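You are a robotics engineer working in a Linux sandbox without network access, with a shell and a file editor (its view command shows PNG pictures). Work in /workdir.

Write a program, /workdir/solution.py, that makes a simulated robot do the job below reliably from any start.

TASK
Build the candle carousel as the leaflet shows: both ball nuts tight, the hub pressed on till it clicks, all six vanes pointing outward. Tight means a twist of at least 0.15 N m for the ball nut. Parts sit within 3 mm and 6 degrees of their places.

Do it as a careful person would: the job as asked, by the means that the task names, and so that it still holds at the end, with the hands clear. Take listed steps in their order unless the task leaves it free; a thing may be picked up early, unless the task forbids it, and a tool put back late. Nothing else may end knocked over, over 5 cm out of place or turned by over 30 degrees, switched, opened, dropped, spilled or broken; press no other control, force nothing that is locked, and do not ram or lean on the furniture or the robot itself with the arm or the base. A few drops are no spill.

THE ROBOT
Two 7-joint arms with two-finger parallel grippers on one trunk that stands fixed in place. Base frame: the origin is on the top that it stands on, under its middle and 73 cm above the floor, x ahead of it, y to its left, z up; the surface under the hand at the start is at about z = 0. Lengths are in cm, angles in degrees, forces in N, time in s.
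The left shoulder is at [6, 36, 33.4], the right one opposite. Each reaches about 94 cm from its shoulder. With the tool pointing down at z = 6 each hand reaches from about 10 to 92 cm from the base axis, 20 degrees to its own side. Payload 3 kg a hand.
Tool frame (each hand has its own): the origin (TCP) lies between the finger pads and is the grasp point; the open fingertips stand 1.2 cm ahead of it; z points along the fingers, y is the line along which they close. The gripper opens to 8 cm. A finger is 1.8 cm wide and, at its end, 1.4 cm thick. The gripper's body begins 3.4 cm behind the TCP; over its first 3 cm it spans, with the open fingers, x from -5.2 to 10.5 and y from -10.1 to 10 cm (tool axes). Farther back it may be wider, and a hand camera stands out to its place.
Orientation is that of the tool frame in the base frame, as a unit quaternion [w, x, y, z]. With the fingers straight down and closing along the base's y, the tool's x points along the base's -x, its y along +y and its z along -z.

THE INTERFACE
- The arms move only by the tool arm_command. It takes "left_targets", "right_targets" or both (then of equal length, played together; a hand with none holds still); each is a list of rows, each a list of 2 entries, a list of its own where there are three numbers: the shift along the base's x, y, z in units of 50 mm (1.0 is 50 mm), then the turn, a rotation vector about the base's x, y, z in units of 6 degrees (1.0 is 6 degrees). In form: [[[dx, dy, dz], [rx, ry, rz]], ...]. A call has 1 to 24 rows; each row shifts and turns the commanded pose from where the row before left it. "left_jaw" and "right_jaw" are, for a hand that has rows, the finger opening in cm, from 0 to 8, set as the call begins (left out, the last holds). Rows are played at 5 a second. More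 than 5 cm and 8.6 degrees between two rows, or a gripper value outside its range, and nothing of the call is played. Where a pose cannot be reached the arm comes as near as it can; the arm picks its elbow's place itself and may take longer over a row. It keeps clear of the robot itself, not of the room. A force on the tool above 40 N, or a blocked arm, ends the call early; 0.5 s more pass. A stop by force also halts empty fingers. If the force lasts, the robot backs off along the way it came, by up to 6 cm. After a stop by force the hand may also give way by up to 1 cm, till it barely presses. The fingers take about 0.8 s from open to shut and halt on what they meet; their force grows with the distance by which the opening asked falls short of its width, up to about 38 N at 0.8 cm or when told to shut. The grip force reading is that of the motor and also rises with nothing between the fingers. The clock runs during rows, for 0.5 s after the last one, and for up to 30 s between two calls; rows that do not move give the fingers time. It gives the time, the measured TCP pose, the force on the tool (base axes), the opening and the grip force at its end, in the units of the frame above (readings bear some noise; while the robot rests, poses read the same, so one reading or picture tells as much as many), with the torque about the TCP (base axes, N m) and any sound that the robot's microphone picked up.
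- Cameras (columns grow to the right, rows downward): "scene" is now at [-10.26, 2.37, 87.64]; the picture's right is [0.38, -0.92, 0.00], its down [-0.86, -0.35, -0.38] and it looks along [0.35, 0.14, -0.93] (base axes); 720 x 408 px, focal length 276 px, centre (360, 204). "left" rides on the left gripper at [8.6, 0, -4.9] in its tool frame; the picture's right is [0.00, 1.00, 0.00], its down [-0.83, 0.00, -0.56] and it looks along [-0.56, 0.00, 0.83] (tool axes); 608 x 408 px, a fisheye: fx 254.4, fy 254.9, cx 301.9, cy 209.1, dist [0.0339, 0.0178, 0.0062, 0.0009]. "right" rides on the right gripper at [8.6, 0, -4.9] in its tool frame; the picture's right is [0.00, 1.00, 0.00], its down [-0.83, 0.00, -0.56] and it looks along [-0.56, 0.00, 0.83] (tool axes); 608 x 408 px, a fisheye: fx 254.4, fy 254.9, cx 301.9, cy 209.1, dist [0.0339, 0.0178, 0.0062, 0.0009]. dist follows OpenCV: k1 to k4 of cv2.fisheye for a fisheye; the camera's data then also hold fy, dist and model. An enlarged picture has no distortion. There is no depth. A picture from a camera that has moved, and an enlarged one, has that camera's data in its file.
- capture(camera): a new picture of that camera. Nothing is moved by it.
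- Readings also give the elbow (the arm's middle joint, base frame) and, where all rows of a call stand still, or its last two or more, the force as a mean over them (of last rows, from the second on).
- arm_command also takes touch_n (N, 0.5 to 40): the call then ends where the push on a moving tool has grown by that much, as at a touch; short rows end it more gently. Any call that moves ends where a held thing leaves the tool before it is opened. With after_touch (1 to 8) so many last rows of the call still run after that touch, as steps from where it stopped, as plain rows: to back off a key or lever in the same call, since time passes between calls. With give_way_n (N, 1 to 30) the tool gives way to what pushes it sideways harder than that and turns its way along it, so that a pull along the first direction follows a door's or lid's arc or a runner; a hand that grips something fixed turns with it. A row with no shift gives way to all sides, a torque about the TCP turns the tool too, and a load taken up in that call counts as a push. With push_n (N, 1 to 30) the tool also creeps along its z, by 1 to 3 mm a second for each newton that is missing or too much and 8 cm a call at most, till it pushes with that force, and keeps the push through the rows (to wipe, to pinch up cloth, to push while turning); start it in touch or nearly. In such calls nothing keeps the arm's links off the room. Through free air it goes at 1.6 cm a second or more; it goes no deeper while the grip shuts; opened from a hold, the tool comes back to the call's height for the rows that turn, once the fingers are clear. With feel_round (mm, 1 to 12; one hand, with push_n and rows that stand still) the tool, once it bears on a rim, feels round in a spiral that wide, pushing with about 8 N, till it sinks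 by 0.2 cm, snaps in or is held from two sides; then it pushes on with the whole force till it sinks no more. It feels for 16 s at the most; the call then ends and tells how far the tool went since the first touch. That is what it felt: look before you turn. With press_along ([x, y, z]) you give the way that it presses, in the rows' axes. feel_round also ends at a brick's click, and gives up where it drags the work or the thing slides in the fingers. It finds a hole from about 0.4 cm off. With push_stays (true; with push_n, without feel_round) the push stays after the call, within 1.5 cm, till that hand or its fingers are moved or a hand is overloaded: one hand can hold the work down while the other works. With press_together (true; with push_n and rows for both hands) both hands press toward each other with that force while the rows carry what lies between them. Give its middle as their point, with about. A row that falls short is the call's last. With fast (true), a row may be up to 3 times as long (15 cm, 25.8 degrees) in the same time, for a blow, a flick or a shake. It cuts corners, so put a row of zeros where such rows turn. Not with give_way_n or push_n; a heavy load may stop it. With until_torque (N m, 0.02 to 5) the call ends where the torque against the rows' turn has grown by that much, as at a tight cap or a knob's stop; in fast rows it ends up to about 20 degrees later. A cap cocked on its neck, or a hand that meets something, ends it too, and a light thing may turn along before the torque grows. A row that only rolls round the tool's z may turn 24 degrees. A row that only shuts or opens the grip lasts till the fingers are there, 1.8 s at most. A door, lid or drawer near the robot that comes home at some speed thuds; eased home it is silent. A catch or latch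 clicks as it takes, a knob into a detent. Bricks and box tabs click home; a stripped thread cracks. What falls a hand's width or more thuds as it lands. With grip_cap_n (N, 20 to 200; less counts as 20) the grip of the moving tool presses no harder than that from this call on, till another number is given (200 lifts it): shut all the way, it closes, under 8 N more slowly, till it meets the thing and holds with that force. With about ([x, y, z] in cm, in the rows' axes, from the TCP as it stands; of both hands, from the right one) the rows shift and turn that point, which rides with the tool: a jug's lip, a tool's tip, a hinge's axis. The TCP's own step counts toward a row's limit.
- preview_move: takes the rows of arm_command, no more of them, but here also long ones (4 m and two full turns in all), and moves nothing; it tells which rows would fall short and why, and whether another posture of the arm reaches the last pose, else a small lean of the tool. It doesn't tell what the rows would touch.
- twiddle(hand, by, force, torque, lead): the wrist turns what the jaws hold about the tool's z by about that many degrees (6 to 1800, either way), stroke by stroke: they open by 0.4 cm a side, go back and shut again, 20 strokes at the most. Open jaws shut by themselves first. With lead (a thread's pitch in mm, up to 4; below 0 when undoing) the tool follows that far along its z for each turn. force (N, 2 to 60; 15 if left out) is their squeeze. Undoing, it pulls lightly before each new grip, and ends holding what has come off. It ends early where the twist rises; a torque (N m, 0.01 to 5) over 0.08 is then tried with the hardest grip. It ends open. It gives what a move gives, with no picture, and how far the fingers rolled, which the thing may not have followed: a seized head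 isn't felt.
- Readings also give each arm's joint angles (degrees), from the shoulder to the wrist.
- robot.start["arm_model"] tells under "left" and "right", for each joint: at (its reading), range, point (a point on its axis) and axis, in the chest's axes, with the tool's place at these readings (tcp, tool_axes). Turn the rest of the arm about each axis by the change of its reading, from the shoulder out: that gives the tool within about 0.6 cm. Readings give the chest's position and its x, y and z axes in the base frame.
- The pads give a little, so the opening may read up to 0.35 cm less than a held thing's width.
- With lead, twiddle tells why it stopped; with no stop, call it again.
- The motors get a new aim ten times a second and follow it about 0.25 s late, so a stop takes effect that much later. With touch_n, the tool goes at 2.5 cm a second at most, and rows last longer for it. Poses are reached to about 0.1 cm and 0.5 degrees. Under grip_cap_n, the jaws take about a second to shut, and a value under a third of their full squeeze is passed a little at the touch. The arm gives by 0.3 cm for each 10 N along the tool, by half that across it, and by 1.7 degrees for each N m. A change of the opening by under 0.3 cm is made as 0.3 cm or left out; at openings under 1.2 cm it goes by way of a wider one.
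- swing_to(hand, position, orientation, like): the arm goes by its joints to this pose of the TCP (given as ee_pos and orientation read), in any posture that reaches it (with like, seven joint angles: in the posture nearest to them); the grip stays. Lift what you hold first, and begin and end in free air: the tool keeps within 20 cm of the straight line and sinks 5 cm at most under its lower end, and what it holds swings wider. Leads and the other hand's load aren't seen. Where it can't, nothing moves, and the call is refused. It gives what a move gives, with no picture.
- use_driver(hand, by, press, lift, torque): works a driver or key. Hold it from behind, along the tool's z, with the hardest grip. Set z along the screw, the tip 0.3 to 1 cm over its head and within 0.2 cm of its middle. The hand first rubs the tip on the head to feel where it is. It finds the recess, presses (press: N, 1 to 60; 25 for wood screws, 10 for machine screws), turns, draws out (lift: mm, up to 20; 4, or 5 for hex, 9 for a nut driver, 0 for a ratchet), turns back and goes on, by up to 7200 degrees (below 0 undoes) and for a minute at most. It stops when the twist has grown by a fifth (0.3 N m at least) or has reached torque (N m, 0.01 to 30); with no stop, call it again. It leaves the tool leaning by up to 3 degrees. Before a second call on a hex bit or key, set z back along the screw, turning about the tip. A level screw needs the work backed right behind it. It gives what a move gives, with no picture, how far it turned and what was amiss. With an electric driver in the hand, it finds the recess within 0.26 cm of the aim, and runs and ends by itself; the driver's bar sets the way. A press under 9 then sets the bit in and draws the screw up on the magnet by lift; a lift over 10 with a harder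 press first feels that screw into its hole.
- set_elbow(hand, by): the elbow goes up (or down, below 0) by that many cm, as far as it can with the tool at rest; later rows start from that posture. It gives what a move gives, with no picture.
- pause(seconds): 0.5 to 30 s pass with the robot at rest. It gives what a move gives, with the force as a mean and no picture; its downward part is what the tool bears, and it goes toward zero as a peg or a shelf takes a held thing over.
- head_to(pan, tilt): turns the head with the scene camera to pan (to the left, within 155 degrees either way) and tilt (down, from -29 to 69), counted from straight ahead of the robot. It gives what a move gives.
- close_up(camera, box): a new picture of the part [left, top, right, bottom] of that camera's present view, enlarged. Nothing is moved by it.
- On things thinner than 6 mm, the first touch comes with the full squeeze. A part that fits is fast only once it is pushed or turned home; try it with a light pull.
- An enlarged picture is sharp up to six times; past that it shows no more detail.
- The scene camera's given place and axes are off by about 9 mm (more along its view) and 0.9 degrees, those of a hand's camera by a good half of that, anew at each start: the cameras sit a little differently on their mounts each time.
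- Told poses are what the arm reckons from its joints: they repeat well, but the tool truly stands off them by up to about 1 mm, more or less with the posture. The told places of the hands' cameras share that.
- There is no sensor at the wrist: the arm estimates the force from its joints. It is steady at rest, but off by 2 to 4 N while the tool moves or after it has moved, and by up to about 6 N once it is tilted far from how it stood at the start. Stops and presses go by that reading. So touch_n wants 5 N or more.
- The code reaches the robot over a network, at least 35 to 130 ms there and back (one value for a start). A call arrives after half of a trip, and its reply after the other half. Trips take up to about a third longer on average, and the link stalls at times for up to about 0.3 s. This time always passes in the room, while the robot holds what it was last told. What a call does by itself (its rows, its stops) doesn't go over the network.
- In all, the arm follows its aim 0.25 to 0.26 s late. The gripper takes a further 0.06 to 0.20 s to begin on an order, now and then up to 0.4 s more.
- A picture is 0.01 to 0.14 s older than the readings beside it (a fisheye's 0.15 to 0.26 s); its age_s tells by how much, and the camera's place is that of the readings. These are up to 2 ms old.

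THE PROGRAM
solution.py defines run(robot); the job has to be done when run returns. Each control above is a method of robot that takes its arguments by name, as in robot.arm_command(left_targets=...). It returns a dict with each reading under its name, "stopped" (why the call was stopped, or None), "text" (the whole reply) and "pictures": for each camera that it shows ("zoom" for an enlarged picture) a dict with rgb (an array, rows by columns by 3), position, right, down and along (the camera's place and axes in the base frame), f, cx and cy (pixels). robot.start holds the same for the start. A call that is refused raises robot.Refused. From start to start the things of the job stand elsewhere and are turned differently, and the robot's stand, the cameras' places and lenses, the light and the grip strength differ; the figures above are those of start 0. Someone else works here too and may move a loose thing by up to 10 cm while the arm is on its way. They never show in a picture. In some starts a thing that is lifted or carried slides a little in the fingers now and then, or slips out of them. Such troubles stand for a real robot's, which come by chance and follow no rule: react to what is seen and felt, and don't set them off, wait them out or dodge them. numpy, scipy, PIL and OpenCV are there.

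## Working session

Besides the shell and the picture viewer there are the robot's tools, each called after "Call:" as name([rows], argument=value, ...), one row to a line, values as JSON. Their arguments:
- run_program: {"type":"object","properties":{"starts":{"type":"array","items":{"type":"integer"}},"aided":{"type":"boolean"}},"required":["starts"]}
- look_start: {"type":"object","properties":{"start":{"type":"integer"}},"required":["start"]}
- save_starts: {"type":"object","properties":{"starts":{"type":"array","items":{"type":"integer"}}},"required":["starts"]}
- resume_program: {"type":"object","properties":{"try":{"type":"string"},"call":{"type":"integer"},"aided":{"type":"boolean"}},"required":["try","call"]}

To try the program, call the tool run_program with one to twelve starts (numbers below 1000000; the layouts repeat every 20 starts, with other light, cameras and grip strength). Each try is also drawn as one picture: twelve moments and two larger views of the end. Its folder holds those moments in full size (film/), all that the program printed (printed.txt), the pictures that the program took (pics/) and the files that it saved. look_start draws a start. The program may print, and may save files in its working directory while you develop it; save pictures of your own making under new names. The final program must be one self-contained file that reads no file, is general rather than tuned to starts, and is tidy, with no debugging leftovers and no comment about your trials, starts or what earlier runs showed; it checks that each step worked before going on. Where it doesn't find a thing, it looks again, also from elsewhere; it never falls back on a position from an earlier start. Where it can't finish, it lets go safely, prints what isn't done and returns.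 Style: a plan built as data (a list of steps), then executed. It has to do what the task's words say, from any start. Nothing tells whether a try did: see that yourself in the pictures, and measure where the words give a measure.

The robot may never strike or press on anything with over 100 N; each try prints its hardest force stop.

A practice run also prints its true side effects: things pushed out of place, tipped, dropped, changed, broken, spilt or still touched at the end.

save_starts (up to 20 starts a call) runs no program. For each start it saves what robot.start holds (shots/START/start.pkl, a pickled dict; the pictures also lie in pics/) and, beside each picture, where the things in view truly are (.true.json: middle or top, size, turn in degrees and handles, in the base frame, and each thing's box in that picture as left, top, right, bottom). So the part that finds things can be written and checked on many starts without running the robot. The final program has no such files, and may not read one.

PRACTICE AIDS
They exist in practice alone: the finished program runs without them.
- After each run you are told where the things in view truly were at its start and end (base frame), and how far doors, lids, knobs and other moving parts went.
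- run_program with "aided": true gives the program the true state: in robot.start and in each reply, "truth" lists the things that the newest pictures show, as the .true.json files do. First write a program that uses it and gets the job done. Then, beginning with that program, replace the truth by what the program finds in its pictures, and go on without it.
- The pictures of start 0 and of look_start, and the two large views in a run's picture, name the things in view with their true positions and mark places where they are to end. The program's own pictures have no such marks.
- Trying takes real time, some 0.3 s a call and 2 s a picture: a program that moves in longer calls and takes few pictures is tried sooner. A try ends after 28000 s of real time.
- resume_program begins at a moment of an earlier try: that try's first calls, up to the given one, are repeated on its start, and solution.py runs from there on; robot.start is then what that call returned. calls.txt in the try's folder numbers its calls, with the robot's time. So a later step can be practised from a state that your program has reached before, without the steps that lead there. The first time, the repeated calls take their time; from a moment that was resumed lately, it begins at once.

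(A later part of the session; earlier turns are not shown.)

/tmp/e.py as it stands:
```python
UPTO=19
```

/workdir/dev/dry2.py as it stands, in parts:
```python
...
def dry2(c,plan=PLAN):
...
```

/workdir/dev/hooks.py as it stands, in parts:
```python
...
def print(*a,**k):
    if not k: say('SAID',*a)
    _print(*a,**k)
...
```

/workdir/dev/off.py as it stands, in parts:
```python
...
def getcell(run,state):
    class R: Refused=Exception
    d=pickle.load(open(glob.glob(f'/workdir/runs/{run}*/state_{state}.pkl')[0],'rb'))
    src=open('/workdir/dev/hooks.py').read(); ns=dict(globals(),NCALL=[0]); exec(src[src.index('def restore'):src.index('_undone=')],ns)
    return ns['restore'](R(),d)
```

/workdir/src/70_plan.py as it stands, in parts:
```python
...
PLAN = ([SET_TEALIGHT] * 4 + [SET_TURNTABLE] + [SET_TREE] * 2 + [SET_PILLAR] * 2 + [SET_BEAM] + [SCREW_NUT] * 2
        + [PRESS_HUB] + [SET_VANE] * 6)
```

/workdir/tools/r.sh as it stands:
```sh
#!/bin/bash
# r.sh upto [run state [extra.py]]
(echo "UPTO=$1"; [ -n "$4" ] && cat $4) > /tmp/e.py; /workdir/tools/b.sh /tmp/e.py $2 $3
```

```bash
cd /workdir; cat src/65_build.py | head -330
```

```text
# ---------------------------------------------------------------------------- doing a step

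PITCH, FREE_TURNS, LEAST_TURNS, MOST_TURNS = 0.1, 4.0, 5.75, 8.0
SHORT_STROKE, TIGHT = 36.0, 0.22
TURNING_GRASP = Grasp((0, 0, 1.0), 2.4)
SPINDLE_GRASP = Grasp((0, 0, 15.1), 0.6, play=2.4)


def close_on(cell, arm, thing, goal, rise):
    """From above, brings the open fingers round a thing, measuring it on the way; goal() gives the tool's pose."""
    first = arm.look()
    cell.locate(thing, [first], 1.0)
    if not arm.can_reach(raised(goal(), rise), goal()):
        raise Failed(f"the arm does not get down to the {thing.kind.name}")
    arm.move(raised(goal(), rise))
    if arm.move(raised(goal(), 0.2), 0.5, rest=2, touch_n=8):
        raise Failed(f"the hand met something on its way to the {thing.kind.name}")
    cell.locate(thing, [arm.look(thing.cloud()), first], 0.3)
    arm.move_exactly(goal(), 0.09)


class Job:
    """One part on its way from the table to its seat."""

    def __init__(self, planner, step, way, reserved=()):
        self.planner, self.cell, self.step, self.way, self.reserved = planner, planner.cell, step, way, reserved
        self.arm, self.thing, self.carrier, self.name = way.arm, way.thing, way.carrier, step.kind.name
        self.arrived = self.threaded = self.entered = False
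        self.helper, self.turns = None, 0.0

    def seat(self, height=0.0):
        """The part's pose at that height over its seat."""
        frame = self.carrier.frame @ self.way.seat
        return shifted(frame, frame[:3, 2] * height)

    def mouth(self, height=0.0):
        return self.seat(self.step.entry + height)

    def on_spindle(self, height=0.0):
        return pose(place(self.cell.all(TURNTABLE)[0].frame, Z * (SPINDLE_TOP + height)), self.seat()[:3, :3])

    def tool_for(self, frame):
        return frame @ inverse(self.arm.grip)

    def held_frame(self):
        return self.arm.tool @ self.arm.grip

    def proceed(self):
        """Goes on from wherever the part is."""
        arm, way = self.arm, self.way
        if not arm.held and self.arrived:
            self.retake()
        elif not arm.held:
            self.pick()
        if not self.arrived:
            arm.travel(way.put.joints, way.put.above)
            self.arrived = True
        if self.step.over_spindle and not self.threaded:
            self.thread()
        if not self.entered:
            self.enter(self.carrier, self.mouth)
            self.entered = True
        getattr(self, self.step.finish)()
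        self.let_go(way.grasp.width + RELEASE_PLAY)
        self.check_seat()

    # seeing

    def check_grip(self, view):
        """Measures how the held part sits in the fingers; it may have slid down or swung between the pads."""
        arm, kind, across = self.arm, self.step.kind, unit(self.arm.tool[:3, 1] * (X + Y))
        pivot = pose(place(arm.tool, Z * 0.4), np.column_stack([np.cross(across, Z), across, Z]))
        tight = Freedom(pivot, np.array([0.1, 0.1, 0.02, 0.3, 0.3, kind.repeat > 0]), np.array([0.1, 0.1, 0, 0, 0, 0]))
        loose = Freedom(pivot, np.array([0.3, 0.1, 0.5, 0.5, 10, kind.repeat > 0]), np.array([0.4, 0, 1.0, 0, 24, 0]))
        firm = fit([view], kind.shape, self.held_frame(), tight)

        def merit(one):
            doubt = 0.06 + min(angle_between(firm.frame[:3, 2], one.frame[:3, 2]) / 150, 0.2)
            return one.match > 0.3, one.match - doubt * (one is not firm)

        swung = [loose.apply(np.r_[0, 0, 0, 0, angle, 0], self.held_frame())
                 for angle in (range(-75, 76, 25) if firm.match < 0.5 else [0])]
        sighting = max([firm] + [fit([view], kind.shape, start, loose) for start in swung], key=merit)
        if sighting.match < 0.3:
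            raise Failed(f"the {self.name} does not sit in the fingers as it should")
        self.thing.frame, arm.grip = sighting.frame, inverse(arm.tool) @ sighting.frame
        view.load = [Thing(kind, sighting.frame)]
        if angle_between(arm.grip[:3, 2], self.way.hold[2, :3]) > 7 and not self.threaded:
            raise Askew(f"the {self.name} sits askew in the fingers")

    def look_at_held(self, *more):
        view = self.arm.look(np.vstack([place(self.held_frame(), self.step.kind.shape.cloud), *more]))
        self.check_grip(view)
        return view

    def peek(self, point):
        """Moves aside, no farther than needed, so that the camera sees a point past the held part."""
        arm = self.arm
        tools = [shifted(arm.tool, heading(yaw) * far) for far in (0, 1.5, 2.5, 3.5) for yaw in np.arange(0, 360, 45.0)]
        gaps = self.cell.space(arm).hand_gaps(np.array(tools), arm.gap, arm.load())
        ring, fingers = point + around(0.7, 1) * 0.7 + Z * 0.05, Shape(hand_shape(arm.gap)[0], grain=9, spacing=9)
        shown = []
        for tool, gap in zip(tools, gaps):
            rays = ring + np.linspace(0.01, 1, 60)[:, None, None] * (place(tool, arm.mount[:3, 3]) - ring)
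            screens = [(self.step.kind.shape, tool @ arm.grip), (fingers, tool)]
            screens += [(other.kind.shape, other.frame) for other in self.cell.near(self.thing) if other.carrier]
            hidden = np.any([shape.holds(place(inverse(frame), rays)) for shape, frame in screens], (0, 1))
            cramped = gap < min(gaps[0], 1.2) - 0.1
            shown.append(1 - hidden.mean() - 0.08 * norm(tool[:3, 3] - arm.tool[:3, 3]) - cramped)
        best = tools[int(np.argmax(shown))]
        if best is not tools[0] and arm.can_reach(best):
            arm.move(best, 1.0, rest=2)
        return arm.look()

    def height_over_seat(self):
        """Looks for the part, which the hand has left, on its way into its seat. None if it isn't there."""
        thing, reach, spin = self.thing, self.step.entry / 2 + 0.3, self.thing.kind.repeat > 0
        view = self.arm.look(place(self.mouth(), thing.kind.shape.cloud) if reach < 2 else None)
        there = Freedom(self.seat(), np.array([0.2, 0.2, 0.15, 0.5, 0.5, spin]), np.array([0.3, 0.3, 0, 0, 0, spin]))
        above = Freedom(self.seat(reach), np.array([0.2, 0.2, reach, 2, 2, spin]), np.array([0.2, 0.2, reach, 0, 0, 0]))
        sighting = plainest(fit([view], thing.kind.shape, freedom.pivot, freedom, self.cell.near(thing))
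                            for freedom in (there, above))
        if sighting.match < 0.35:
            return None
        thing.frame = sighting.frame
        return thing.position[2] - self.seat()[2, 3]

    def check_seat(self):
        height = self.height_over_seat()
        if height is None or height > 0.5:
            raise Failed(f"the {self.name} has not stayed in its seat")
        self.note_seated()

    def note_seated(self):
        self.thing.frame = self.seat()
        if self.carrier.kind in KIT:
            self.thing.carrier, self.thing.seat = self.carrier, self.way.seat
        else:
            self.cell.forget(self.carrier)

    # handling

    def grip(self):
        arm, grasp = self.arm, self.way.grasp
        arm.set_jaw(0)
        if abs(arm.gap - grasp.width + 0.07) > 0.22:
            raise Failed(f"the fingers missed the {self.name}")
        arm.held, arm.held_gap, arm.grip = self.thing, arm.gap, inverse(arm.tool) @ self.thing.frame
        arm.grip = shifted(arm.grip, -Y * place(arm.grip, grasp.point + 0.25 * Z)[1])

    def pick(self):
        arm, thing, way = self.arm, self.thing, self.way
        self.cell.other(arm).park()
        arm.set_jaw(way.grasp.opening)
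        arm.travel(way.pick.joints, way.pick.above)
        close_on(self.cell, arm, thing, lambda: thing.footing() @ way.hold, way.rise)
        self.grip()
        if arm.move(raised(arm.tool, way.rise), 1.0, rest=1):
            raise Failed(f"the {self.name} did not come up")
        if self.step.put_back and lean_of(thing.frame) < 5:
            self.cell.things.append(Thing(self.step.put_back.carrier, thing.footing()))
        self.look_at_held()

    def retake(self):
        """Takes hold again of a part that has stuck on its way into its seat."""
        arm, way = self.arm, self.way
        goal = pose(self.thing.position, self.seat()[:3, :3]) @ way.hold
        arm.move(raised(goal, way.rise), 1.5)
        if arm.move(goal, 0.5, rest=2, touch_n=8):
            raise Failed(f"the hand met something on its way to the {self.name}")
        self.grip()

    def lay_down(self):
        arm, (spot, station) = self.arm, self.planner.spare_place(self.way, self.reserved)
        arm.travel(station.joints, station.above)
        arm.move(raised(station.tool, -0.1), 0.3, touch_n=7)
        self.let_go(self.way.grasp.opening)
        self.thing.frame = spot

    def let_go(self, opening):
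        self.arm.held = None
        self.arm.set_jaw(opening)
        self.arm.move(raised(self.arm.tool, self.way.rise), 1.5, rest=2)

    def line_up(self, target, mouth):
        """Brings the held part to just over a mouth, measuring both it and the thing that has the mouth.
        A part that is already threaded on the spindle can't be moved aside for the first look."""
        first = self.arm.look() if self.threaded else self.peek(mouth()[:3, 3])
        self.check_grip(first)
        if not self.threaded:
            self.cell.locate_built(target, first)
        for height, step in ((1.5, 1.0), (0.5, 0.5)):
            if self.arm.move(self.tool_for(mouth(height)), step, rest=2 * (height < 1), touch_n=10):
                raise Failed(f"the {self.name} met something over its seat")
        second = self.look_at_held(mouth()[:3, 3] + CORNERS * (3, 3, 0))
        if not self.threaded:
            self.cell.locate(target, [second, first], 0.3)
        self.arm.move_exactly(self.tool_for(mouth(0.25)))

    def lower(self, frame, step, force):
        """Lowers the held part toward a pose till it bears; tells how far it is still above it."""
        self.arm.move(self.tool_for(frame), step, touch_n=force)
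        self.thing.frame = self.held_frame()
        return self.thing.position[2] - frame[2, 3]

    def feel_round(self, target, mouth, reach):
        """Feels for the way down past a rim that the part bears on; tells whether it has sunk."""
        before = self.arm.tool[2, 3]
        self.arm.play([STILL] * 3, push_n=8, feel_round=reach, press_along=[0, 0, -1])
        self.thing.frame = self.held_frame()
        if self.arm.tool[2, 3] > before - 0.45:
            return False
        self.cell.relocate(target, shifted(target.frame, (self.thing.position - mouth()[:3, 3]) * (X + Y)))
        return True

    def enter(self, target, mouth, reaches=(3, 3, 5)):
        """Starts the held part into a mouth: by sight, and where that fails by feeling round that many mm."""
        for reach in reaches:
            self.line_up(target, mouth)
            if self.lower(mouth(-0.55), 0.1, 7) < 0.25:
                return
            if reach and self.feel_round(target, mouth, reach) and self.thing.position[2] < mouth(-0.3)[2, 3]:
                return
            self.arm.move(raised(self.arm.tool, 2.0), 1.0, rest=1)
        raise Failed(f"the {self.name} did not go in")

    def thread(self):
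        """Slips the part over the spindle, which is too loose to be felt for. The hand sinks just the same
        if the part swings in the fingers instead, so look."""
        self.enter(self.cell.all(TURNTABLE)[0], self.on_spindle, (0, 0, 0))
        self.lower(self.on_spindle(-1.1), 0.2, 7)
        self.look_at_held()
        if self.thing.position[2] > self.on_spindle(-0.5)[2, 3]:
            raise Failed(f"the {self.name} did not go over the spindle")
        self.threaded = True
        self.lower(self.mouth(1.5), 0.3, 10)

    def rest(self):
        """Lowers the part into its seat. It may catch on the way, as where a rod's thread ends."""
        for attempt in range(4):
            if self.thing.position[2] > self.seat(1.5)[2, 3]:
                self.lower(self.seat(0.6), 0.25, 10)
            short = self.lower(self.seat(-0.12), 0.1, 10)
            if short < 0.35:
                return
            if not self.feel_round(self.carrier, self.mouth, 2) and self.threaded:
                self.waggle(0.8 * (attempt + 1))
        raise Failed(f"the {self.name} stopped {short:.1f} cm short of its seat")

    def waggle(self, angle):
        """Turns the part a little either way about its upright axis while pressing it down."""
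        rows = [row(swing=Z * way * angle / 4) for way in [1] * 4 + [-1] * 8 + [1] * 4]
        about = self.held_frame()[:3, 3] - self.arm.tool[:3, 3]
        self.arm.play(rows, push_n=5, press_along=[0, 0, -1], about=about.tolist())

    def press(self):
        """Pushes the hub down the spindle, harder each time, till it clicks."""
        self.lower(self.seat(), 0.1, 6)
        for depth in (0.5, 0.75, 0.95):
            self.lower(self.seat(-depth), 0.1, 34)
            if self.cell.heard("snap", "click"):
                return
        raise Failed(f"the {self.name} did not click")

    # screwing

    def brace(self):
        """The other hand forks the carousel's far side, so that it can't turn along with a nut. Gives its grasp."""
        helper, foot = self.cell.other(self.arm), self.cell.all(FOOT)[0]
        grasp, station = self.planner.brace(self.step, self.way)
        hold = inverse(foot.frame) @ station.tool
        helper.set_jaw(grasp.opening)
        helper.travel(station.joints, station.above)
        self.helper = helper
        close_on(self.cell, helper, foot, lambda: foot.frame @ hold, BRACE_RISE)
        helper.set_jaw(grasp.width + 0.6)
        return grasp

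    def release_brace(self):
        if self.helper:
            helper, self.helper = self.helper, None
            helper.set_jaw(helper.gap + 1.6)
            helper.move(raised(helper.tool, BRACE_RISE), 1.5, rest=2)

    def regrip(self, at):
        """Takes a fresh grip on the nut with the tool at that point; winds back first if the wrist is at its end."""
        arm = self.arm
        if arm.gap < self.way.grasp.width + 0.35:
            arm.set_jaw(self.way.grasp.width + RELEASE_PLAY)
        unwind = arm.roll_range()[1] < 70
        if unwind and arm.roll(arm.roll_range()[0]):
            raise Failed("the hand met something")
        if unwind or norm((arm.tool[:3, 3] - at)[:2]) > 0.15:
            arm.creep(pose(at, arm.tool[:3, :3]))
        arm.set_jaw(0)
        if abs(arm.gap - self.way.grasp.width) > 0.35:
            raise Failed(f"the fingers lost the {self.name}")

    def screw(self):
        """Runs the nut down in long strokes, the carousel free to centre itself under the hand. Then, with the
        carousel held fast, turns on in short ones till the twist keeps rising at once from each fresh grip."""
        arm, hold = self.arm, TURNING_GRASP.tool(0)
        self.lower(self.seat(), 0.1, 5)
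        arm.held = None
        arm.set_jaw(self.way.grasp.opening)
        nut = upright(np.r_[self.seat()[:2, 3], self.thing.position[2]], yaw_of(arm.tool @ inverse(hold)))
        arm.move_exactly(nut @ hold)
        grasp = self.brace()
        start, stalls = arm.tool[:3, 3] + Z * self.turns * PITCH, 0
        lowest = max(self.seat()[2, 3], NUT_LEVEL) + hold[2, 3]
        while stalls < 3:
            if self.turns > MOST_TURNS:
                self.turns = FREE_TURNS
                raise Failed(f"the {self.name} does not get tight")
            self.regrip(np.r_[start[:2], max(start[2] - self.turns * PITCH + 0.05, lowest)])
            yaw = yaw_of(arm.tool)
            stroke = min(arm.roll_range()[1], max(LEAST_TURNS - self.turns, 0) * 360 + SHORT_STROKE)
            if self.turns < FREE_TURNS:
                stopped = arm.move(raised(arm.tool, -PITCH)) or arm.roll(stroke)
            else:
                if self.helper.gap > grasp.width + 0.3:
                    self.helper.set_jaw(0)
                if abs(self.helper.gap - grasp.width) > 0.3:
                    raise Failed("the other hand missed the carousel")
                stopped = arm.roll(stroke, 12 if self.turns < LEAST_TURNS else 6, until_torque=TIGHT)
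            stalls = stalls + 1 if stopped and self.turns > LEAST_TURNS else max(stalls - 1, 0)
            self.turns += ((yaw - yaw_of(arm.tool) + 20) % 360 - 20) / 360
        self.regrip(np.r_[start[:2], arm.tool[2, 3]])
```

```bash
cd /workdir; cat src/65_build.py | tail -n +331; cat src/70_plan.py src/80_run.py
```

```text
        arm.roll(SHORT_STROKE, 5)
        arm.set_jaw(self.way.grasp.width + RELEASE_PLAY)
        self.release_brace()
        self.cell.locate(self.carrier, [self.cell.other(arm).look()], 1.0)

    # after a failed attempt

    def recover(self, failure):
        """Backs off and finds out where things are now. Gives the job to go on with, or None to begin afresh."""
        arm, way, cell = self.arm, self.way, self.cell
        cell.call("pause", seconds=1.0)
        if arm.held:
            return self.carry_on(failure)
        arm.set_jaw(max(arm.gap, way.grasp.opening))
        self.release_brace()
        if self.arrived:
            arm.rise_to(max(arm.tool[2, 3], (self.mouth(way.rise) @ way.hold)[2, 3]))
            with contextlib.suppress(Failed):
                cell.locate_built(self.carrier, arm.look())
            height = self.height_over_seat()
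            if height is not None and height < 0.35 and self.step.finish == "rest":
                return self.note_seated()
            if height is not None and (height < self.step.entry - 0.3 or self.threaded):
                self.entered = height < self.step.entry - 0.3
                return self
        if not isinstance(failure, Dropped):
            self.planner.shunned.append((arm, way.pick.joints, 2))
        cell.forget(self.thing)
        cell.recount(arm, self.thing.position)
        return None

    def carry_on(self, failure):
        """With the part still in the fingers: another way to a seat, or else back to the table for a fresh grasp."""
        arm, way = self.arm, self.way
        arm.rise_to(max(arm.tool[2, 3] + 2, way.put.above[2, 3] * self.arrived))
        self.arrived = self.threaded = self.entered = False
        if not isinstance(failure, Askew):
            self.planner.shunned.append((arm, way.put.joints, 2))
            self.cell.recount(arm, self.carrier.position)
        by_corners = abs(arm.grip[1, 2]) > 0.08
        for step in () if by_corners else (self.step, self.step.put_back):
            if onward := step and self.planner.choose_anew(step, way):
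                return Job(self.planner, step, onward)
        return self.lay_down()

    def give_up(self):
        """Lets go: of a part that has been started into its seat where it is, of any other on the table."""
        self.release_brace()
        if self.arm.held and (self.entered or self.threaded):
            self.let_go(self.way.grasp.opening)
        elif self.arm.held:
            self.arm.rise_to(self.arm.tool[2, 3] + 3)
            self.lay_down()


# ---------------------------------------------------------------------------- detours

MOST_SWIVEL = 24


class Removal(Job):
    """One part on its way to a free spot on the table, off the room that is reserved for another job."""

    def proceed(self):
        if not self.arm.held:
            self.pick()
        self.lay_down()

    def carry_on(self, failure):
        self.arm.rise_to(self.arm.tool[2, 3] + 2)
        return self.lay_down()


@dataclass(eq=False)
class Swivel:
    """Turns a thing about a point of its own, by a handle on it, so that a step can be done a certain way."""
    planner: Planner
    thing: Thing
    pivot: np.ndarray
    handle: Thing
    grasps: list
    angle: float = 0.0
    way: Way = None

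    def turned(self, frame, angle):
        axis = pose(place(frame, self.pivot))
        return axis @ upright((0, 0, 0), angle) @ inverse(axis) @ frame

    def best_for(self, step, angles):
        """This swivel through the angle that leaves the best way to do a step, or that step's job if the angle is 0."""
        cell, frame, options = self.planner.cell, self.thing.frame, []
        for angle in angles:
            cell.relocate(self.thing, self.turned(frame, angle))
            if way := self.planner.choose(step):
                trouble = 0.2 + abs(angle) / 200 + 2 * cell.is_crowded(self.thing)
                options.append((way.cost + bool(angle) * trouble, angle, way))
        cell.relocate(self.thing, frame)
        if not options:
            return None
        _, self.angle, self.way = min(options, key=lambda option: option[0])
        return self if self.angle else Job(self.planner, step, self.way)

    def proceed(self):
        cell, thing = self.planner.cell, self.thing
        arm, grasp, station = self.planner.handhold(self.handle, self.grasps, self.angle)
        spot = place(inverse(thing.frame), station.tool[:3, 3])
        cell.other(arm).park()
        arm.set_jaw(grasp.opening)
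        arm.travel(station.joints, station.above)
        cell.locate_built(thing, arm.look())
        close_on(cell, arm, thing, lambda: pose(place(thing.frame, spot), station.tool[:3, :3]), BRACE_RISE)
        arm.set_jaw(0)
        arm.circle(place(thing.frame, self.pivot), self.angle)
        arm.set_jaw(grasp.opening)
        arm.move(raised(arm.tool, BRACE_RISE), 1.5, rest=2)
        cell.relocate(thing, self.turned(thing.frame, self.angle))
        if thing.carrier:
            thing.seat = thing.seat @ upright((0, 0, 0), self.angle)
        cell.locate_built(thing, arm.look())

    def recover(self, failure):
        self.planner.cell.seek_anew(self.way.thing.kind)

    def give_up(self):
        """Nothing is held."""


def spin_turntable(planner, step):
    """Turns the turntable by its spindle till a hand can get at its free hole."""
    turntable = planner.cell.all(TURNTABLE)[0]
    return Swivel(planner, turntable, np.zeros(3), turntable, [SPINDLE_GRASP]).best_for(step, range(-150, 181, 30))


def swivel_carousel(planner, step):
    """Turns the carousel a little way, by the beam and about the nut that is on, to make room for the second nut."""
    cell = planner.cell
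    foot, nuts = cell.all(FOOT)[0], cell.built(NUT)
    so_far = wrap(yaw_of(foot.frame) - cell.first_yaw)
    angles = [0] + [angle for angle in (-21, -14, -7, 7, 14, 21) if nuts and abs(so_far + angle) < MOST_SWIVEL]
    pivot = nuts[0].seat[:3, 3] if nuts else np.zeros(3)
    return Swivel(planner, foot, pivot, cell.all(BEAM)[0], SET_BEAM.grasps).best_for(step, angles)


def shunt_vane(planner, step):
    """Moves a vane that is awkward to get at into an emptied slot of its rack."""
    way = planner.choose(step.put_back)
    return way and Job(planner, step.put_back, way)


def make_room(planner, steps):
    """Works out how the next step would be done on a clear table, and moves what stands nearest to that way."""
    cell, things, kind = planner.cell, planner.cell.things, steps[0].kind
    movable = {thing: step for step in steps if step.kind in FREE_STANDING for thing in cell.loose(step.kind)}
    cell.forget(*[thing for thing in movable if thing.kind is not kind])
    shunned, planner.shunned = planner.shunned, []
    job = propose(planner, steps[0])
    cell.things, planner.shunned = things, shunned
    if job:
        room = [place(tool, HAND_CLOUD) for at in (job.way.pick, job.way.put) for tool in (at.tool, at.above)]
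        nearness = {thing: cKDTree(np.vstack(room)).query(thing.cloud())[0].min() for thing in movable}
        culprits = sorted((t for t in movable if t is not job.way.thing and nearness[t] < 4), key=nearness.get)
    else:
        room, culprits = [], []
    for thing in culprits + [thing for thing in movable if thing.kind is kind]:
        if way := planner.lift(thing, movable[thing].grasps):
            return Removal(planner, movable[thing], way, [*room, thing.cloud()])
    raise Failed(f"no hand can take a {kind.name} to its place")


# ---------------------------------------------------------------------------- working through a plan

ROUNDS = 14


def undone(cell, plan):
    return [step for k, step in enumerate(plan) if len(cell.built(step.kind)) <= plan[:k].count(step)]


def propose(planner, step):
    """A job that does the step or leads up to it, or None."""
    way = planner.choose(step)
    if way and way.put.cost <= step.bearable:
        return Job(planner, step, way)
    return step.detour(planner, step) if step.detour else None


def begin(planner, steps):
    if not planner.cell.loose(steps[0].kind):
        raise Failed(f"no {steps[0].kind.name} is to be seen")
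    return propose(planner, steps[0]) or make_room(planner, steps)


def work_through(planner, plan):
    """Does the steps in their order. After a failure it takes stock and tries again, for so many rounds a step."""
    cell, job, failure, rounds, left = planner.cell, None, None, 0, None
    while steps := undone(cell, plan):
        if len(steps) != left:
            planner.shunned, rounds, left = [], 0, len(steps)
        rounds += 1 if job or not failure else 3
        if rounds > ROUNDS:
            raise failure or Failed(f"the {steps[0].kind.name} did not get to its place")
        try:
            if failure:
                print(f"{failure}; trying again")
                job = job.recover(failure) if job else cell.seek_anew(steps[0].kind)
            else:
                planner.job = job = job or begin(planner, steps)
                job = job.proceed()
            failure = None
        except Failed as new:
            failure = new


# ---------------------------------------------------------------------------- the plan

def seats_at(places, yaw=0.0):
    return [upright(at, yaw) for at in places]


CUP_DEPTH, PIN_DEPTH = 0.8, 1.45
SPINDLE_LEVEL = FOOT_TOP - PIN_DEPTH + SPINDLE_TOP
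BEAM_LEVEL = FOOT_TOP + PILLAR.top
NUT_LEVEL = BEAM_LEVEL + BEAM.top
HUB_BORE = 1.25
RODS = (-ROD_OFFSET, ROD_OFFSET)

SET_TEALIGHT = Step(
    "set a tealight in its recess", TEALIGHT, FOOT, seats_at((x, y, FOOT_TOP - CUP_DEPTH) for x, y in CUPS), CUP_DEPTH,
    [Grasp((0, 0, 1.05), 3.8, tilt, cost=abs(tilt) / 20) for tilt in (0, -15, 15, -30, -45)])
SET_TURNTABLE = Step(
    "stand the turntable's pin in the foot", TURNTABLE, FOOT, seats_at([(0, 0, FOOT_TOP - PIN_DEPTH)], 90), PIN_DEPTH,
    [Grasp((0, 0, 15.1), 0.6, play=2.4)])
SHUNT_TREE = Step(
    "stand a tree in its holder", TREE, HOLDER_HOLE, [np.eye(4)], TREE_PEG, [])
SET_TREE = Step(
    "stand a tree in the turntable", TREE, TURNTABLE,
    seats_at((x, 0, DISC_TOP - TREE_PEG) for x in (-TREE_OFFSET, TREE_OFFSET)), TREE_PEG,
    [Grasp((0, 0, z), 2.5, tilt, cost=cost) for z, tilt, cost in ((1.25, -55, 0), (1.3, -57.5, 0.1), (1.4, -60, 0.2))],
    detour=spin_turntable, bearable=2.0, put_back=SHUNT_TREE)
SET_PILLAR = Step(
    "slide a pillar over a rod", PILLAR, FOOT, seats_at((x, 0, FOOT_TOP) for x in RODS), ROD_TOP - FOOT_TOP,
    [Grasp((0, 0, 9.2), 2.58, tilt, cost=abs(tilt) / 15) for tilt in (0, -15, 15, -30)])
SET_BEAM = Step(
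    "lay the beam over the spindle and the rods", BEAM, FOOT, seats_at([(0, 0, BEAM_LEVEL)]), ROD_TOP - BEAM_LEVEL,
    [Grasp((side * x, 0, 0.25), 2.8, tilt, (yaw + 90 - 90 * side,), cost + abs(tilt) / 15)
     for x, yaw, cost in ((4.2, 0, 0), (3.4, 0, 0.2), (5.0, 0, 0.2), (6.6, 180, 0.5), (8.0, 180, 0.8))
     for side in (1, -1) for tilt in (0, -20)],
    over_spindle=True)
SCREW_NUT = Step(
    "screw a ball nut tight", NUT, FOOT, seats_at((x, 0, NUT_LEVEL) for x in RODS), ROD_TOP - NUT_LEVEL,
    [Grasp((0, 0, 0.45), 2.4)], "screw",
    braces=[Grasp((side * 8.2, 0, -0.3), 2.74, tilt, (90 + 90 * side,), abs(tilt - 35) / 30, 1.7)
            for side in (1, -1) for tilt in (25, 35, 45, 55)]
    + [Grasp((side * ROD_OFFSET, 0, 1.2), 0.55, tilt, tuple(90 + 90 * side + np.arange(-60, 61, 15)), 0.5, 1.7)
       for side in (1, -1) for tilt in (25, 35, 45, 55)],
    corner=21, detour=swivel_carousel, bearable=0.7)
PRESS_HUB = Step(
    "press the hub on the spindle", HUB, TURNTABLE, seats_at([(0, 0, SPINDLE_TOP - HUB_BORE)]), HUB_BORE,
    [Grasp((0, 0, 0.3), 5.7, tilt, cost=abs(tilt) / 10) for tilt in (0, -15, 15)], "press")
SHUNT_VANE = Step(
    "move a vane to a handier slot of its rack", VANE, RACK_SLOT, [np.eye(4)], VANE_TAB,
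    [Grasp((1.0, 0, VANE_TAB + 0.25), 0.78, tilt, (180,), abs(tilt + 48) / 20, 1.2) for tilt in (-48, -54, -42)])
SET_VANE = Step(
    "plug a vane into the hub", VANE, HUB,
    [upright(heading(yaw) * SLOT_OFFSET + Z * (HUB_TOP - VANE_TAB), yaw) for yaw in np.arange(0, 360, 60.0)], VANE_TAB,
    [Grasp((1.2, 0, VANE_TAB + 0.25), 0.78, tilt, (yaw,), abs(tilt) / 20 + yaw / 90, 1.2)
     for yaw, tilts in ((0, (0, -15, 15, -25, -36)), (180, (0, 15, -15, 22))) for tilt in tilts],
    corner=21, detour=shunt_vane, put_back=SHUNT_VANE)

PLAN = ([SET_TEALIGHT] * 4 + [SET_TURNTABLE] + [SET_TREE] * 2 + [SET_PILLAR] * 2 + [SET_BEAM] + [SCREW_NUT] * 2
        + [PRESS_HUB] + [SET_VANE] * 6)


def put_away(planner):
    """Leaves nothing in the fingers and takes both hands out of the way."""
    job = planner.job
    moves = [job.give_up] if job else []
    moves += [move for arm in planner.cell.arms for move in (arm.withdraw, arm.park)]
    for move in moves:
        try:
            move()
        except (Failed, planner.cell.robot.Refused) as failure:
            print(failure)


def run(robot):
    cell = Cell(robot)
    planner = Planner(cell)
    try:
        cell.take_stock()
        work_through(planner, PLAN)
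    except (Failed, robot.Refused) as failure:
        print(f"stopped: {failure}")
    put_away(planner)
    left = undone(cell, PLAN)
    for step in dict.fromkeys(left):
        print(f"not done: {step.text} ({left.count(step)} to go)")
    if not left:
        print("the carousel is built")
```

```bash
cd /workdir; cat > /tmp/q5.py <<'E'
import sys
sys.argv[1:]=[]
exec(open('/workdir/dev/dry2.py').read())
c=getcell('052_start111',6); t=time.process_time(); print(dry2(c,PLAN[:9]),time.process_time()-t)
E
timeout 560 python3 /tmp/q5.py 2>&1 | tail -20; cat /tmp/r1.txt
```

```text
[MOVE pil [ 32. -10.]->[ 52. -24.]] [MOVE pil [22.  7.]->[22.  0.]] [tu-150] trR2 piR1 piR1 237.96914122799998
r0 teL0 teL0 teL1 teL1 tuL0 trR3 [tu30] trR3 piR1 piL1 beL1 baR2 baL1 huL0 vaR4 vaL5 vaR1 vaR3 vaL3 vaL3 cpu 81
r1 teL0 teL1 teL2 teR3 tuR0 trR1 trR3 piL1 piL2 beL1 baR2 baL1 huL0 vaL5 vaL4 vaR1 vaR2 vaL3 vaL3 cpu 51
```

```bash
cd /workdir; cat src/40_arm.py
```

```text
# ---------------------------------------------------------------------------- room to move

CORNERS = np.array(list(itertools.product((-1, 1), repeat=3)))
TRAVEL_ROOM, LEAST_ROOM = 2.2, 0.6
FINGER_ALLOWANCE, LIMB_ALLOWANCE, CAMERA_BERTH = 0.6, 1.2, 0.7
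FOREARM = [(33, 0, 7.5), (27, 0, 7), (21, 1.5, 7), (15, 4.5, 7), (8, 7, 6.5), (0, 8, 6.2), (0, 0, 6.2)]


class Space:
    """What one arm has to keep clear of: points on things, a floor, bounds, and the rest of the robot."""

    def __init__(self, points, floor, bounds, limbs, base):
        self.points = np.asarray(points, np.float32).reshape(-1, 3)
        self.floor, self.bounds, self.limbs, self.base = floor, bounds, limbs, base

    def box_gaps(self, tools, boxes, points, level=None):
        """For each tool pose, the least distance from boxes riding on the tool to the points or the floor.
        Where a level is given for each pose, what lies under it does not count."""
        gaps = np.full(len(tools), 3.0)
        for middle, half in boxes:
            frames = tools @ middle
            if level is None:
                gaps = np.minimum(gaps, frames[:, 2, 3] - abs(frames[:, 2, :3]) @ half - self.floor)
            reach = abs(frames[:, :3, :3]) @ half + 3
            low, high = (frames[:, :3, 3] - reach).min(0), (frames[:, :3, 3] + reach).max(0)
            near = points[((points > low) & (points < high)).all(1)]
            if len(near):
                local = (near - frames[:, None, :3, 3].astype(np.float32)) @ frames[:, :3, :3].astype(np.float32)
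                out = abs(local) - half.astype(np.float32)
                distance = np.sqrt((np.maximum(out, 0) ** 2).sum(-1)) + np.minimum(out.max(-1), 0)
                if level is not None:
                    distance[near[:, 2] < level[:, None]] = 3
                gaps = np.minimum(gaps, distance.min(1))
        return gaps

    def hand_gaps(self, tools, opening, load=(), at_work=False):
        """The hand's room at each tool pose. Fingers are meant to come closer than its body, and at work
        their tips go down to just over whatever they work on."""
        fingers, body = hand_shape(opening)
        tips = place(fingers[0].frame, fingers[0].corners)
        gaps = []
        for some in np.array_split(tools, -(-len(tools) // 24)):
            level = some[:, 2, 3] + (some[:, 2, :3] @ tips.T).min(1) - 0.05 if at_work else None
            gaps.append(np.minimum.reduce([
                self.box_gaps(some, boxes_of(fingers), self.points, level) + FINGER_ALLOWANCE,
                self.box_gaps(some, boxes_of(body) + list(load), self.points),
                self.box_gaps(some, boxes_of(body[:3]), self.base) + FINGER_ALLOWANCE,
                self.box_gaps(some, boxes_of(body[3:4]), self.base) - CAMERA_BERTH]))
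        corners = np.vstack([place(middle, CORNERS * half) for middle, half in boxes_of(body)])
        corners = corners @ tools[:, :3, :3].transpose(0, 2, 1) + tools[:, None, :3, 3]
        return np.minimum(np.concatenate(gaps), self.ball_gaps(corners, 0, False))

    def ball_gaps(self, centres, radii, with_things=True):
        gaps = np.minimum(centres - self.bounds[0], self.bounds[1] - centres)[..., :2].min(-1)
        gaps = np.minimum(gaps, (norm(centres[..., None, :] - self.limbs[0]) - self.limbs[1]).min(-1))
        if with_things:
            gaps = np.minimum(gaps, centres[..., 2] - self.floor)
            if len(self.points):
                gaps = np.minimum(gaps, cKDTree(self.points).query(centres, distance_upper_bound=12)[0])
        return (gaps - radii).min(-1)

    def limb_gaps(self, chain, joints):
        """The arm's room in each posture. Folded tight, its forearm also comes up against its own shoulder."""
        centres, radii = limb_balls(chain, joints)
        shoulder = chain.shoulder + chain.forward(joints)[2][:, 1, None] * np.array([[7], [-7]])
        folded = (norm(centres[:, 7:, None] - shoulder[:, None]) - radii[7:, None] - 6).min((1, 2))
        return np.minimum(self.ball_gaps(centres, radii), folded)


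def limb_balls(chain, joints):
    """Balls that enclose an arm from the shoulder to the wrist, in each posture: (centres, radii)."""
    tools, points, axes = chain.forward(joints)
    elbow, wrist = points[:, 3], points[:, 4]
    knuckle = tools[:, :3, 3] - 20.7 * tools[:, :3, 2]
    balls = [(points[:, 0] + (points[:, 2] - points[:, 0]) * share, 8) for share in (0.3, 0.55, 0.8)]
    balls += [(elbow + axes[:, 3] * side, 7.5) for side in (-5, 5)]
    balls += [(wrist + (axes[:, 4] * back - axes[:, 5] * aside) * chain.outward, radius)
              for back, aside, radius in FOREARM]
    balls += [(knuckle + tools[:, :3, 2] * side, 5) for side in (-4, 2)]
    return np.stack([centre for centre, _ in balls], 1), np.array([radius for _, radius in balls], float)


def swings(start, goal):
    """The postures at which a long move by the joints is broken into short ones."""
    count = max(1, int(np.ceil((abs(goal - start) / (70, 50, 70, 50, 70, 60, 120)).max())))
    return [start + (goal - start) * (k + 1) / count for k in range(count)]


def column(xy, radius, height):
    return place(pose((*xy, 0)), Turned([(radius, 0), (radius, height)]).surface(1.2))


# ---------------------------------------------------------------------------- the arms

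def row(shift=(0, 0, 0), swing=(0, 0, 0)):
    """A shift and a turn vector in the robot's own units."""
    return [np.divide(shift, 5).tolist(), np.divide(swing, 6).tolist()]


def difference(start, goal):
    """The shift and the turn vector that lead from one pose to another."""
    return goal[:3, 3] - start[:3, 3], turn_vector(goal[:3, :3] @ start[:3, :3].T)


STILL = row()


class Arm:
    """One arm with its gripper and hand camera, and the part that it holds."""

    def __init__(self, cell, side):
        start = cell.robot.start
        self.cell, self.robot, self.side = cell, cell.robot, side
        self.chain = Chain(start["arm_model"][side], pose(start["chest position"], np.array(start["chest axes"]).T))
        self.outward = self.chain.outward
        self.lens = start["pictures"][side]
        self.mount = inverse(self.tool) @ pose(self.lens["position"], camera_axes(self.lens))
        self.mounting = np.eye(4)
        self.held, self.grip, self.held_gap = None, None, 0.0

    # readings

    @property
    def tool(self):
        w, x, y, z = self.cell.reading[self.side + "_orientation"]
        return pose(self.cell.reading[self.side + "_ee_pos"], Rotation.from_quat([x, y, z, w]).as_matrix())

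    @property
    def joints(self):
        return np.array(self.cell.reading[self.side + "_joint angles"], float)

    @property
    def gap(self):
        return self.cell.reading[self.side + "_finger_gap"]

    @property
    def force(self):
        return np.array(self.cell.reading[self.side + "_wrist_force"], float)

    def check_hold(self):
        if self.held and self.gap < 0.6 * self.held_gap:
            thing, self.held = self.held, None
            thing.frame = self.tool @ self.grip
            raise Dropped(f"the {thing.kind.name} has slipped out of the fingers")

    # pictures

    def view_of(self, picture):
        """The camera's place is reckoned from the tool's, so that the two agree in every posture."""
        axes = camera_axes(picture)
        told = pose(self.tool[:3, 3] - axes @ inverse(self.mount)[:3, 3], axes)
        fingers, body = hand_shape(self.gap)
        return View(picture, told, self.mounting, boxes_of(fingers + body[:1], self.tool))

    def look(self, points=None):
        """A picture, enlarged to the given points where they lie close enough together."""
        if points is not None:
            wide = View(self.lens, self.tool @ self.mount, self.mounting)
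            pixels = wide.project(points)
            middle = (pixels.min(0) + pixels.max(0)) / 2
            half = np.maximum(np.ptp(pixels, axis=0) / 2 + 8, (100, 80))
            low, high = np.maximum(middle - half, (75, 0)), np.minimum(middle + half, wide.size - (75, 0))
            if (high - low).min() > 40 and (high - low).max() < 380:
                box = [int(v) for v in (*low, *high)]
                return self.view_of(self.robot.close_up(camera=self.side, box=box)["pictures"]["zoom"])
        return self.view_of(self.robot.capture(camera=self.side)["pictures"][self.side])

    def aimed(self, point, yaw, tilt, distance):
        """The tool's pose from which the camera looks straight at the point."""
        camera = pose(axes=tool_axes(yaw, tilt)) @ self.mount
        return pose(point - camera[:3, 2] * distance - camera[:3, 3], tool_axes(yaw, tilt))

    # straight moves

    def rows_to(self, goal, step):
        shift, swing = difference(self.tool, goal)
        count = max(1, int(np.ceil(max(norm(shift) / step, norm(swing) / 6))))
        return [row(shift / count, swing / count)] * count

    def play(self, rows, jaw=None, **options):
        """Plays rows; tells why the arm was stopped, if it was."""
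        if jaw is not None:
            options[self.side + "_jaw"] = float(np.clip(jaw, 0, 8))
        for first in range(0, len(rows), 24):
            reply = self.cell.call("arm_command", **{self.side + "_targets": rows[first:first + 24]}, **options)
            if reply["stopped"]:
                return reply["stopped"]
        return None

    def move(self, goal, step=3.0, rest=0, **options):
        return self.play(self.rows_to(goal, step) + [STILL] * rest, **options)

    def move_exactly(self, goal, within=0.06):
        """Moves a short way through free air and works off what the joints' friction leaves over."""
        for share in (1.0, 0.6, 0.5, 0.6, 0.5):
            shift, swing = difference(self.tool, goal)
            if norm(shift * (1, 1, 0.5)) < within and norm(swing) < 0.3:
                return
            if self.move(between(self.tool, goal, share), 1.0, rest=2):
                raise Failed("the hand met something")
        if norm(goal[:3, 3] - self.tool[:3, 3]) > 0.3:
            raise Failed("the arm fell short")

    def can_reach(self, *goals):
        rows = [row(*difference(*leg)) for leg in zip((self.tool, *goals), goals)]
        return "fall short" not in self.robot.preview_move(**{self.side + "_targets": rows})["text"]

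    def rise_to(self, height):
        """Goes straight up, as far toward that height as the arm's posture lets it."""
        for share in (1.0, 0.6, 0.3):
            goal = shifted(self.tool, Z * (height - self.tool[2, 3]) * share)
            if goal[2, 3] > self.tool[2, 3] + 1 and self.can_reach(goal):
                self.move(goal, 2.0)
                return

    def set_jaw(self, opening):
        self.play([STILL] * 2, jaw=opening)

    def roll(self, angle, step=24.0, **options):
        """Turns the hand about its own axis; clockwise, as seen from behind, is positive."""
        count = max(1, int(np.ceil(abs(angle) / step)))
        return self.play([row(swing=self.tool[:3, 2] * angle / count)] * count + [STILL], **options)

    def circle(self, pivot, angle):
        """Turns the hand about the upright line through a point, in at least eight steps."""
        count = max(8, int(np.ceil(abs(angle) / 8)))
        about = (pivot - self.tool[:3, 3]) * (X + Y)
        return self.play([row(swing=Z * angle / count)] * count + [STILL], about=about.tolist())

    def roll_range(self, joints=None):
        """How far the hand can roll from a posture, or from here: (anticlockwise, clockwise)."""
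        wrist = (self.joints if joints is None else joints)[6]
        ends = np.array([self.chain.low[6] + 20, self.chain.high[6] - 20]) - wrist
        return np.sort(ends * np.sign(self.chain.axes[6] @ self.chain.tool[:3, 2]))

    # moves by the joints

    def load(self):
        return boxes_of(self.held.kind.shape.solids, self.grip) if self.held else []

    def gaps(self, space, joints, opening=None, load=None):
        tools = self.chain.forward(joints)[0]
        hand = space.hand_gaps(tools, self.gap if opening is None else opening, self.load() if load is None else load)
        return np.minimum(hand, space.limb_gaps(self.chain, joints) + LIMB_ALLOWANCE)

    def postures(self, tools):
        """For each pose, first guesses with the wrist turned several ways, solved: (index, joints)."""
        way = tools[:, :3, 3] - 15 * tools[:, :3, 2] - self.chain.shoulder
        swing = np.degrees(np.arctan2(way[:, 1], way[:, 0])) * self.chain.axes[0, 2]
        yaw = np.degrees(np.arctan2(-tools[:, 0, 1], tools[:, 1, 1])) * self.chain.axes[0, 2]
        seeds, index = [], []
        for k in range(len(tools)):
            near = norm(way[k, :2]) < 36
            for wrist in (0, -70, 70, -125, 125) if near else (0, -30, 30):
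                bend = (5, 160, 0) if near and tools[k, 2, 3] < 18 else (0, 130, 45)
                seeds.append([swing[k], bend[0], 0, bend[1], wrist, bend[2], wrap(swing[k] - yaw[k] + wrist + 45) - 45])
                index.append(k)
        joints, reached = self.chain.solve(tools[index], np.array(seeds))
        return np.array(index)[reached], joints[reached]

    def way_out(self, space, joints, *hand):
        """The straight shift that takes the hand from a cramped posture to where it has room to swing, and would
        still have it a little farther on; with the posture there. Where nothing helps, the shift is zero."""
        tool, gap = self.chain.forward(joints)[0][0], self.gaps(space, joints[None], *hand)[0]
        lines = [Z * np.arange(0, 19, 2)[:, None]]
        lines += [unit(heading(yaw) + Z * slope) * np.arange(6)[:, None]
                  for yaw in np.arange(0, 360, 45.0) for slope in (0, 1) if gap > 0.2]
        best = (gap, np.zeros(3), joints)
        for shifts in lines:
            path, reached = self.chain.solve(np.array([shifted(tool, shift) for shift in shifts]), joints, 10)
            path[0], gaps = joints, self.gaps(space, path, *hand)
            free = np.cumprod(reached & (self.chain.room(path) > 0.15) & (gaps > gap - 0.15)).sum()
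            merits = np.minimum(np.minimum(gaps[:-1] + 0.25, gaps[1:]), TRAVEL_ROOM) - 0.02 * norm(shifts[:-1])
            best = max([best, *zip(merits[:free], shifts, path)], key=lambda option: option[0])
            if best[0] > TRAVEL_ROOM - 0.15:
                break
        return best[1:]

    def route(self, space, start, goal, *hand):
        """Postures that lead from one posture to another along clear straight lines between the joints."""
        ends = np.array([start, goal])
        end_tools, end_gaps = self.chain.forward(ends)[0], self.gaps(space, ends, *hand)

        def is_clear(a, b):
            stops = swings(a, b)
            return all(swing_is_clear(*pair) for pair in zip([a] + stops, stops))

        def swing_is_clear(a, b):
            sweep = abs(b - a) @ (0.9, 0.9, 0.6, 0.8, 0.45, 0.45, 0.2)
            path = a + np.linspace(0, 1, int(sweep / 3) + 3)[:, None] * (b - a)
            tools = self.chain.forward(path)[0]
            tips = tools[:, :3, 3]
            chord = tips[0] + np.linspace(0, 1, len(tips))[:, None] * (tips[-1] - tips[0])
            if norm(tips - chord).max() > 14 or tips[:, 2].min() < tips[[0, -1], 2].min() - 3.5:
                return False
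            from_ends = (norm(tips[:, None] - end_tools[:, :3, 3])
                         + 0.1 * angle_between(tools[:, None, :3, 0], end_tools[:, :3, 0]))
            wanted = np.minimum(TRAVEL_ROOM, (np.minimum(end_gaps, TRAVEL_ROOM) - 0.4 + 0.15 * from_ends).min(1))
            return all((self.gaps(space, path[k::3], *hand) >= wanted[k::3]).all() for k in (1, 0, 2))

        if is_clear(start, goal):
            return [goal]
        random = np.random.default_rng(0)
        nodes, verdicts = list(ends), {(0, 1): False}
        for attempt in range(6):
            tools, seeds = [], []
            for k in range(40 if attempt else 10):
                share = (0, 1, random.uniform())[k % (3 if attempt else 2)]
                tool = between(end_tools[0], end_tools[1], share)
                away = unit((tool[:3, 3] - self.chain.shoulder) * (X + Y))
                rise = random.uniform(2, max(10, 42 - tool[2, 3])) if attempt else 6.5 * (k // 2 + 1)
                sideways = (away * random.uniform(0, 1) + random.normal(0, 0.4, 3) * (X + Y)) * 5 * attempt
                tools.append(shifted(tool, Z * rise + sideways))
                seeds.append(start + share * (goal - start) + random.normal(0, 6 * attempt, 7))
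            joints = self.chain.solve(np.array(tools), np.array(seeds), 12)[0]
            joints = np.clip(joints, self.chain.low + 6, self.chain.high - 6)
            nodes += list(joints[self.gaps(space, joints, *hand) > np.clip(end_gaps.min(), 1, TRAVEL_ROOM)])
            costs = abs(np.array(nodes)[:, None] - np.array(nodes)).max(-1) + 25
            for _ in range(80):
                setbacks = np.zeros(len(nodes))
                for (a, b), clear in verdicts.items():
                    costs[a, b] = costs[b, a] = costs[a, b] if clear else 0
                    setbacks[[a, b]] += 0 if clear else 8
                setbacks[:2] = 0
                previous = dijkstra(costs + (costs > 0) * setbacks, indices=0, return_predecessors=True)[1]
                if previous[1] < 0:
                    break
                way = [1]
                while way[0] != 0:
                    way.insert(0, previous[way[0]])
                for a, b in zip(way, way[1:]):
                    if (a, b) not in verdicts:
                        verdicts[a, b] = is_clear(nodes[a], nodes[b])
                    if not verdicts[a, b]:
                        break
                else:
                    return [nodes[k] for k in way[1:]]
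        raise Failed("there is no clear way for the arm")

    def finds_way(self, space, start, goal, *hand):
        try:
            return bool(self.route(space, *(self.way_out(space, end, *hand)[1] for end in (start, goal)), *hand))
        except Failed:
            return False

    def swing(self, joints, tool=None):
        """One move by the joints. The robot refuses those that pass close to things: then it goes in two halves,
        and a short stretch goes slowly and straight."""
        tool = self.chain.forward(joints)[0][0] if tool is None else tool
        x, y, z, w = Rotation.from_matrix(tool[:3, :3]).as_quat().tolist()
        try:
            stopped = self.cell.call("swing_to", hand=self.side, position=tool[:3, 3].tolist(),
                                     orientation=[w, x, y, z], like=joints.tolist())["stopped"]
        except self.robot.Refused as refusal:
            if abs(joints - self.joints).max() > 16:
                halfway = (self.joints + joints) / 2
                self.swing(halfway)
                if abs(halfway - self.joints).max() > 8:
                    raise Failed(f"the {self.side} arm strays from its way") from refusal
                return self.swing(joints, tool)
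            if not self.can_reach(tool):
                raise Failed(f"the {self.side} arm can't get there") from refusal
            return self.creep(tool)
        if stopped:
            raise Failed(f"the {self.side} hand met something")

    def creep(self, tool):
        if self.move(tool, 1.5, rest=1, touch_n=12):
            raise Failed(f"the {self.side} hand met something")

    def travel(self, goal, tool):
        """Goes to a posture and comes to rest there: in short swings, but straight and slowly where it is cramped."""
        space = self.cell.space(self)
        way_out, (way_in, porch) = self.way_out(space, self.joints)[0], self.way_out(space, goal)
        if way_out.any():
            self.creep(shifted(self.tool, way_out))
        stops = [self.joints]
        for via in self.route(space, self.joints, porch):
            stops += swings(stops[-1], via)
        for joints in stops[1:-1]:
            self.swing(joints)
        self.swing(porch, shifted(tool, way_in))
        self.cell.call("pause", seconds=0.5)
        if way_in.any():
            self.creep(tool)

    def go(self, *tools):
        """Travels to the first of these poses that the arm reaches with room to spare."""
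        space = self.cell.space(self)
        for tool in tools:
            joints = self.postures(tool[None])[1]
            if len(joints):
                merit = np.minimum(self.chain.room(joints), 1) - abs(joints - self.joints).max(1) / 300
                merit -= abs(joints[:, 4]) / 200 + 10 * (self.gaps(space, joints) < TRAVEL_ROOM)
                if merit.max() > -5:
                    return self.travel(joints[merit.argmax()], tool)
        raise Failed("the arm finds no free place there")

    def withdraw(self):
        """Opens empty fingers a little and lifts them off whatever they are round."""
        if not self.held and self.tool[2, 3] < 26:
            self.set_jaw(self.gap + 0.8)
            self.rise_to(self.tool[2, 3] + 4)

    def park(self):
        aside = self.chain.shoulder * (X + Y) + (33, 3 * self.outward, 54)
        if norm(self.tool[:3, 3] - aside) > 3:
            self.go(pose(aside, tool_axes(0)))
```

```bash
cd /workdir; cat tools/b.sh; tools/r.sh 19 052_start111 6; ls -la solution.py; cat /tmp/r1.txt
```

```text
#!/bin/bash
# usage: b.sh experiment.py [run state]
cd /workdir; cat src/*.py dev/hooks.py $1 > solution.py
if [ -n "$2" ]; then python3 - "$2" "$3" <<'PY'
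import sys,glob,base64,zlib,pickle
f=glob.glob(f'/workdir/runs/{sys.argv[1]}*/state_{sys.argv[2]}.pkl')[0]; b=open(f,'rb').read()
open('/workdir/solution.py','a').write(f"\nSTATE={base64.b64encode(zlib.compress(b))!r}\n"); print(f,'call',pickle.loads(b)['ncall'])
PY
fi
python3 -m py_compile solution.py; date
/workdir/runs/052_start111/state_6.pkl call 279
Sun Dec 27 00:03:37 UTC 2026
-rw-r--r-- 1 agent agent 133371 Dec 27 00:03 solution.py
r0 teL0 teL0 teL1 teL1 tuL0 trR3 [tu30] trR3 piR1 piL1 beL1 baR2 baL1 huL0 vaR4 vaL5 vaR1 vaR3 vaL3 vaL3 cpu 81
r1 teL0 teL1 teL2 teR3 tuR0 trR1 trR3 piL1 piL2 beL1 baR2 baL1 huL0 vaL5 vaL4 vaR1 vaR2 vaL3 vaL3 cpu 51
```

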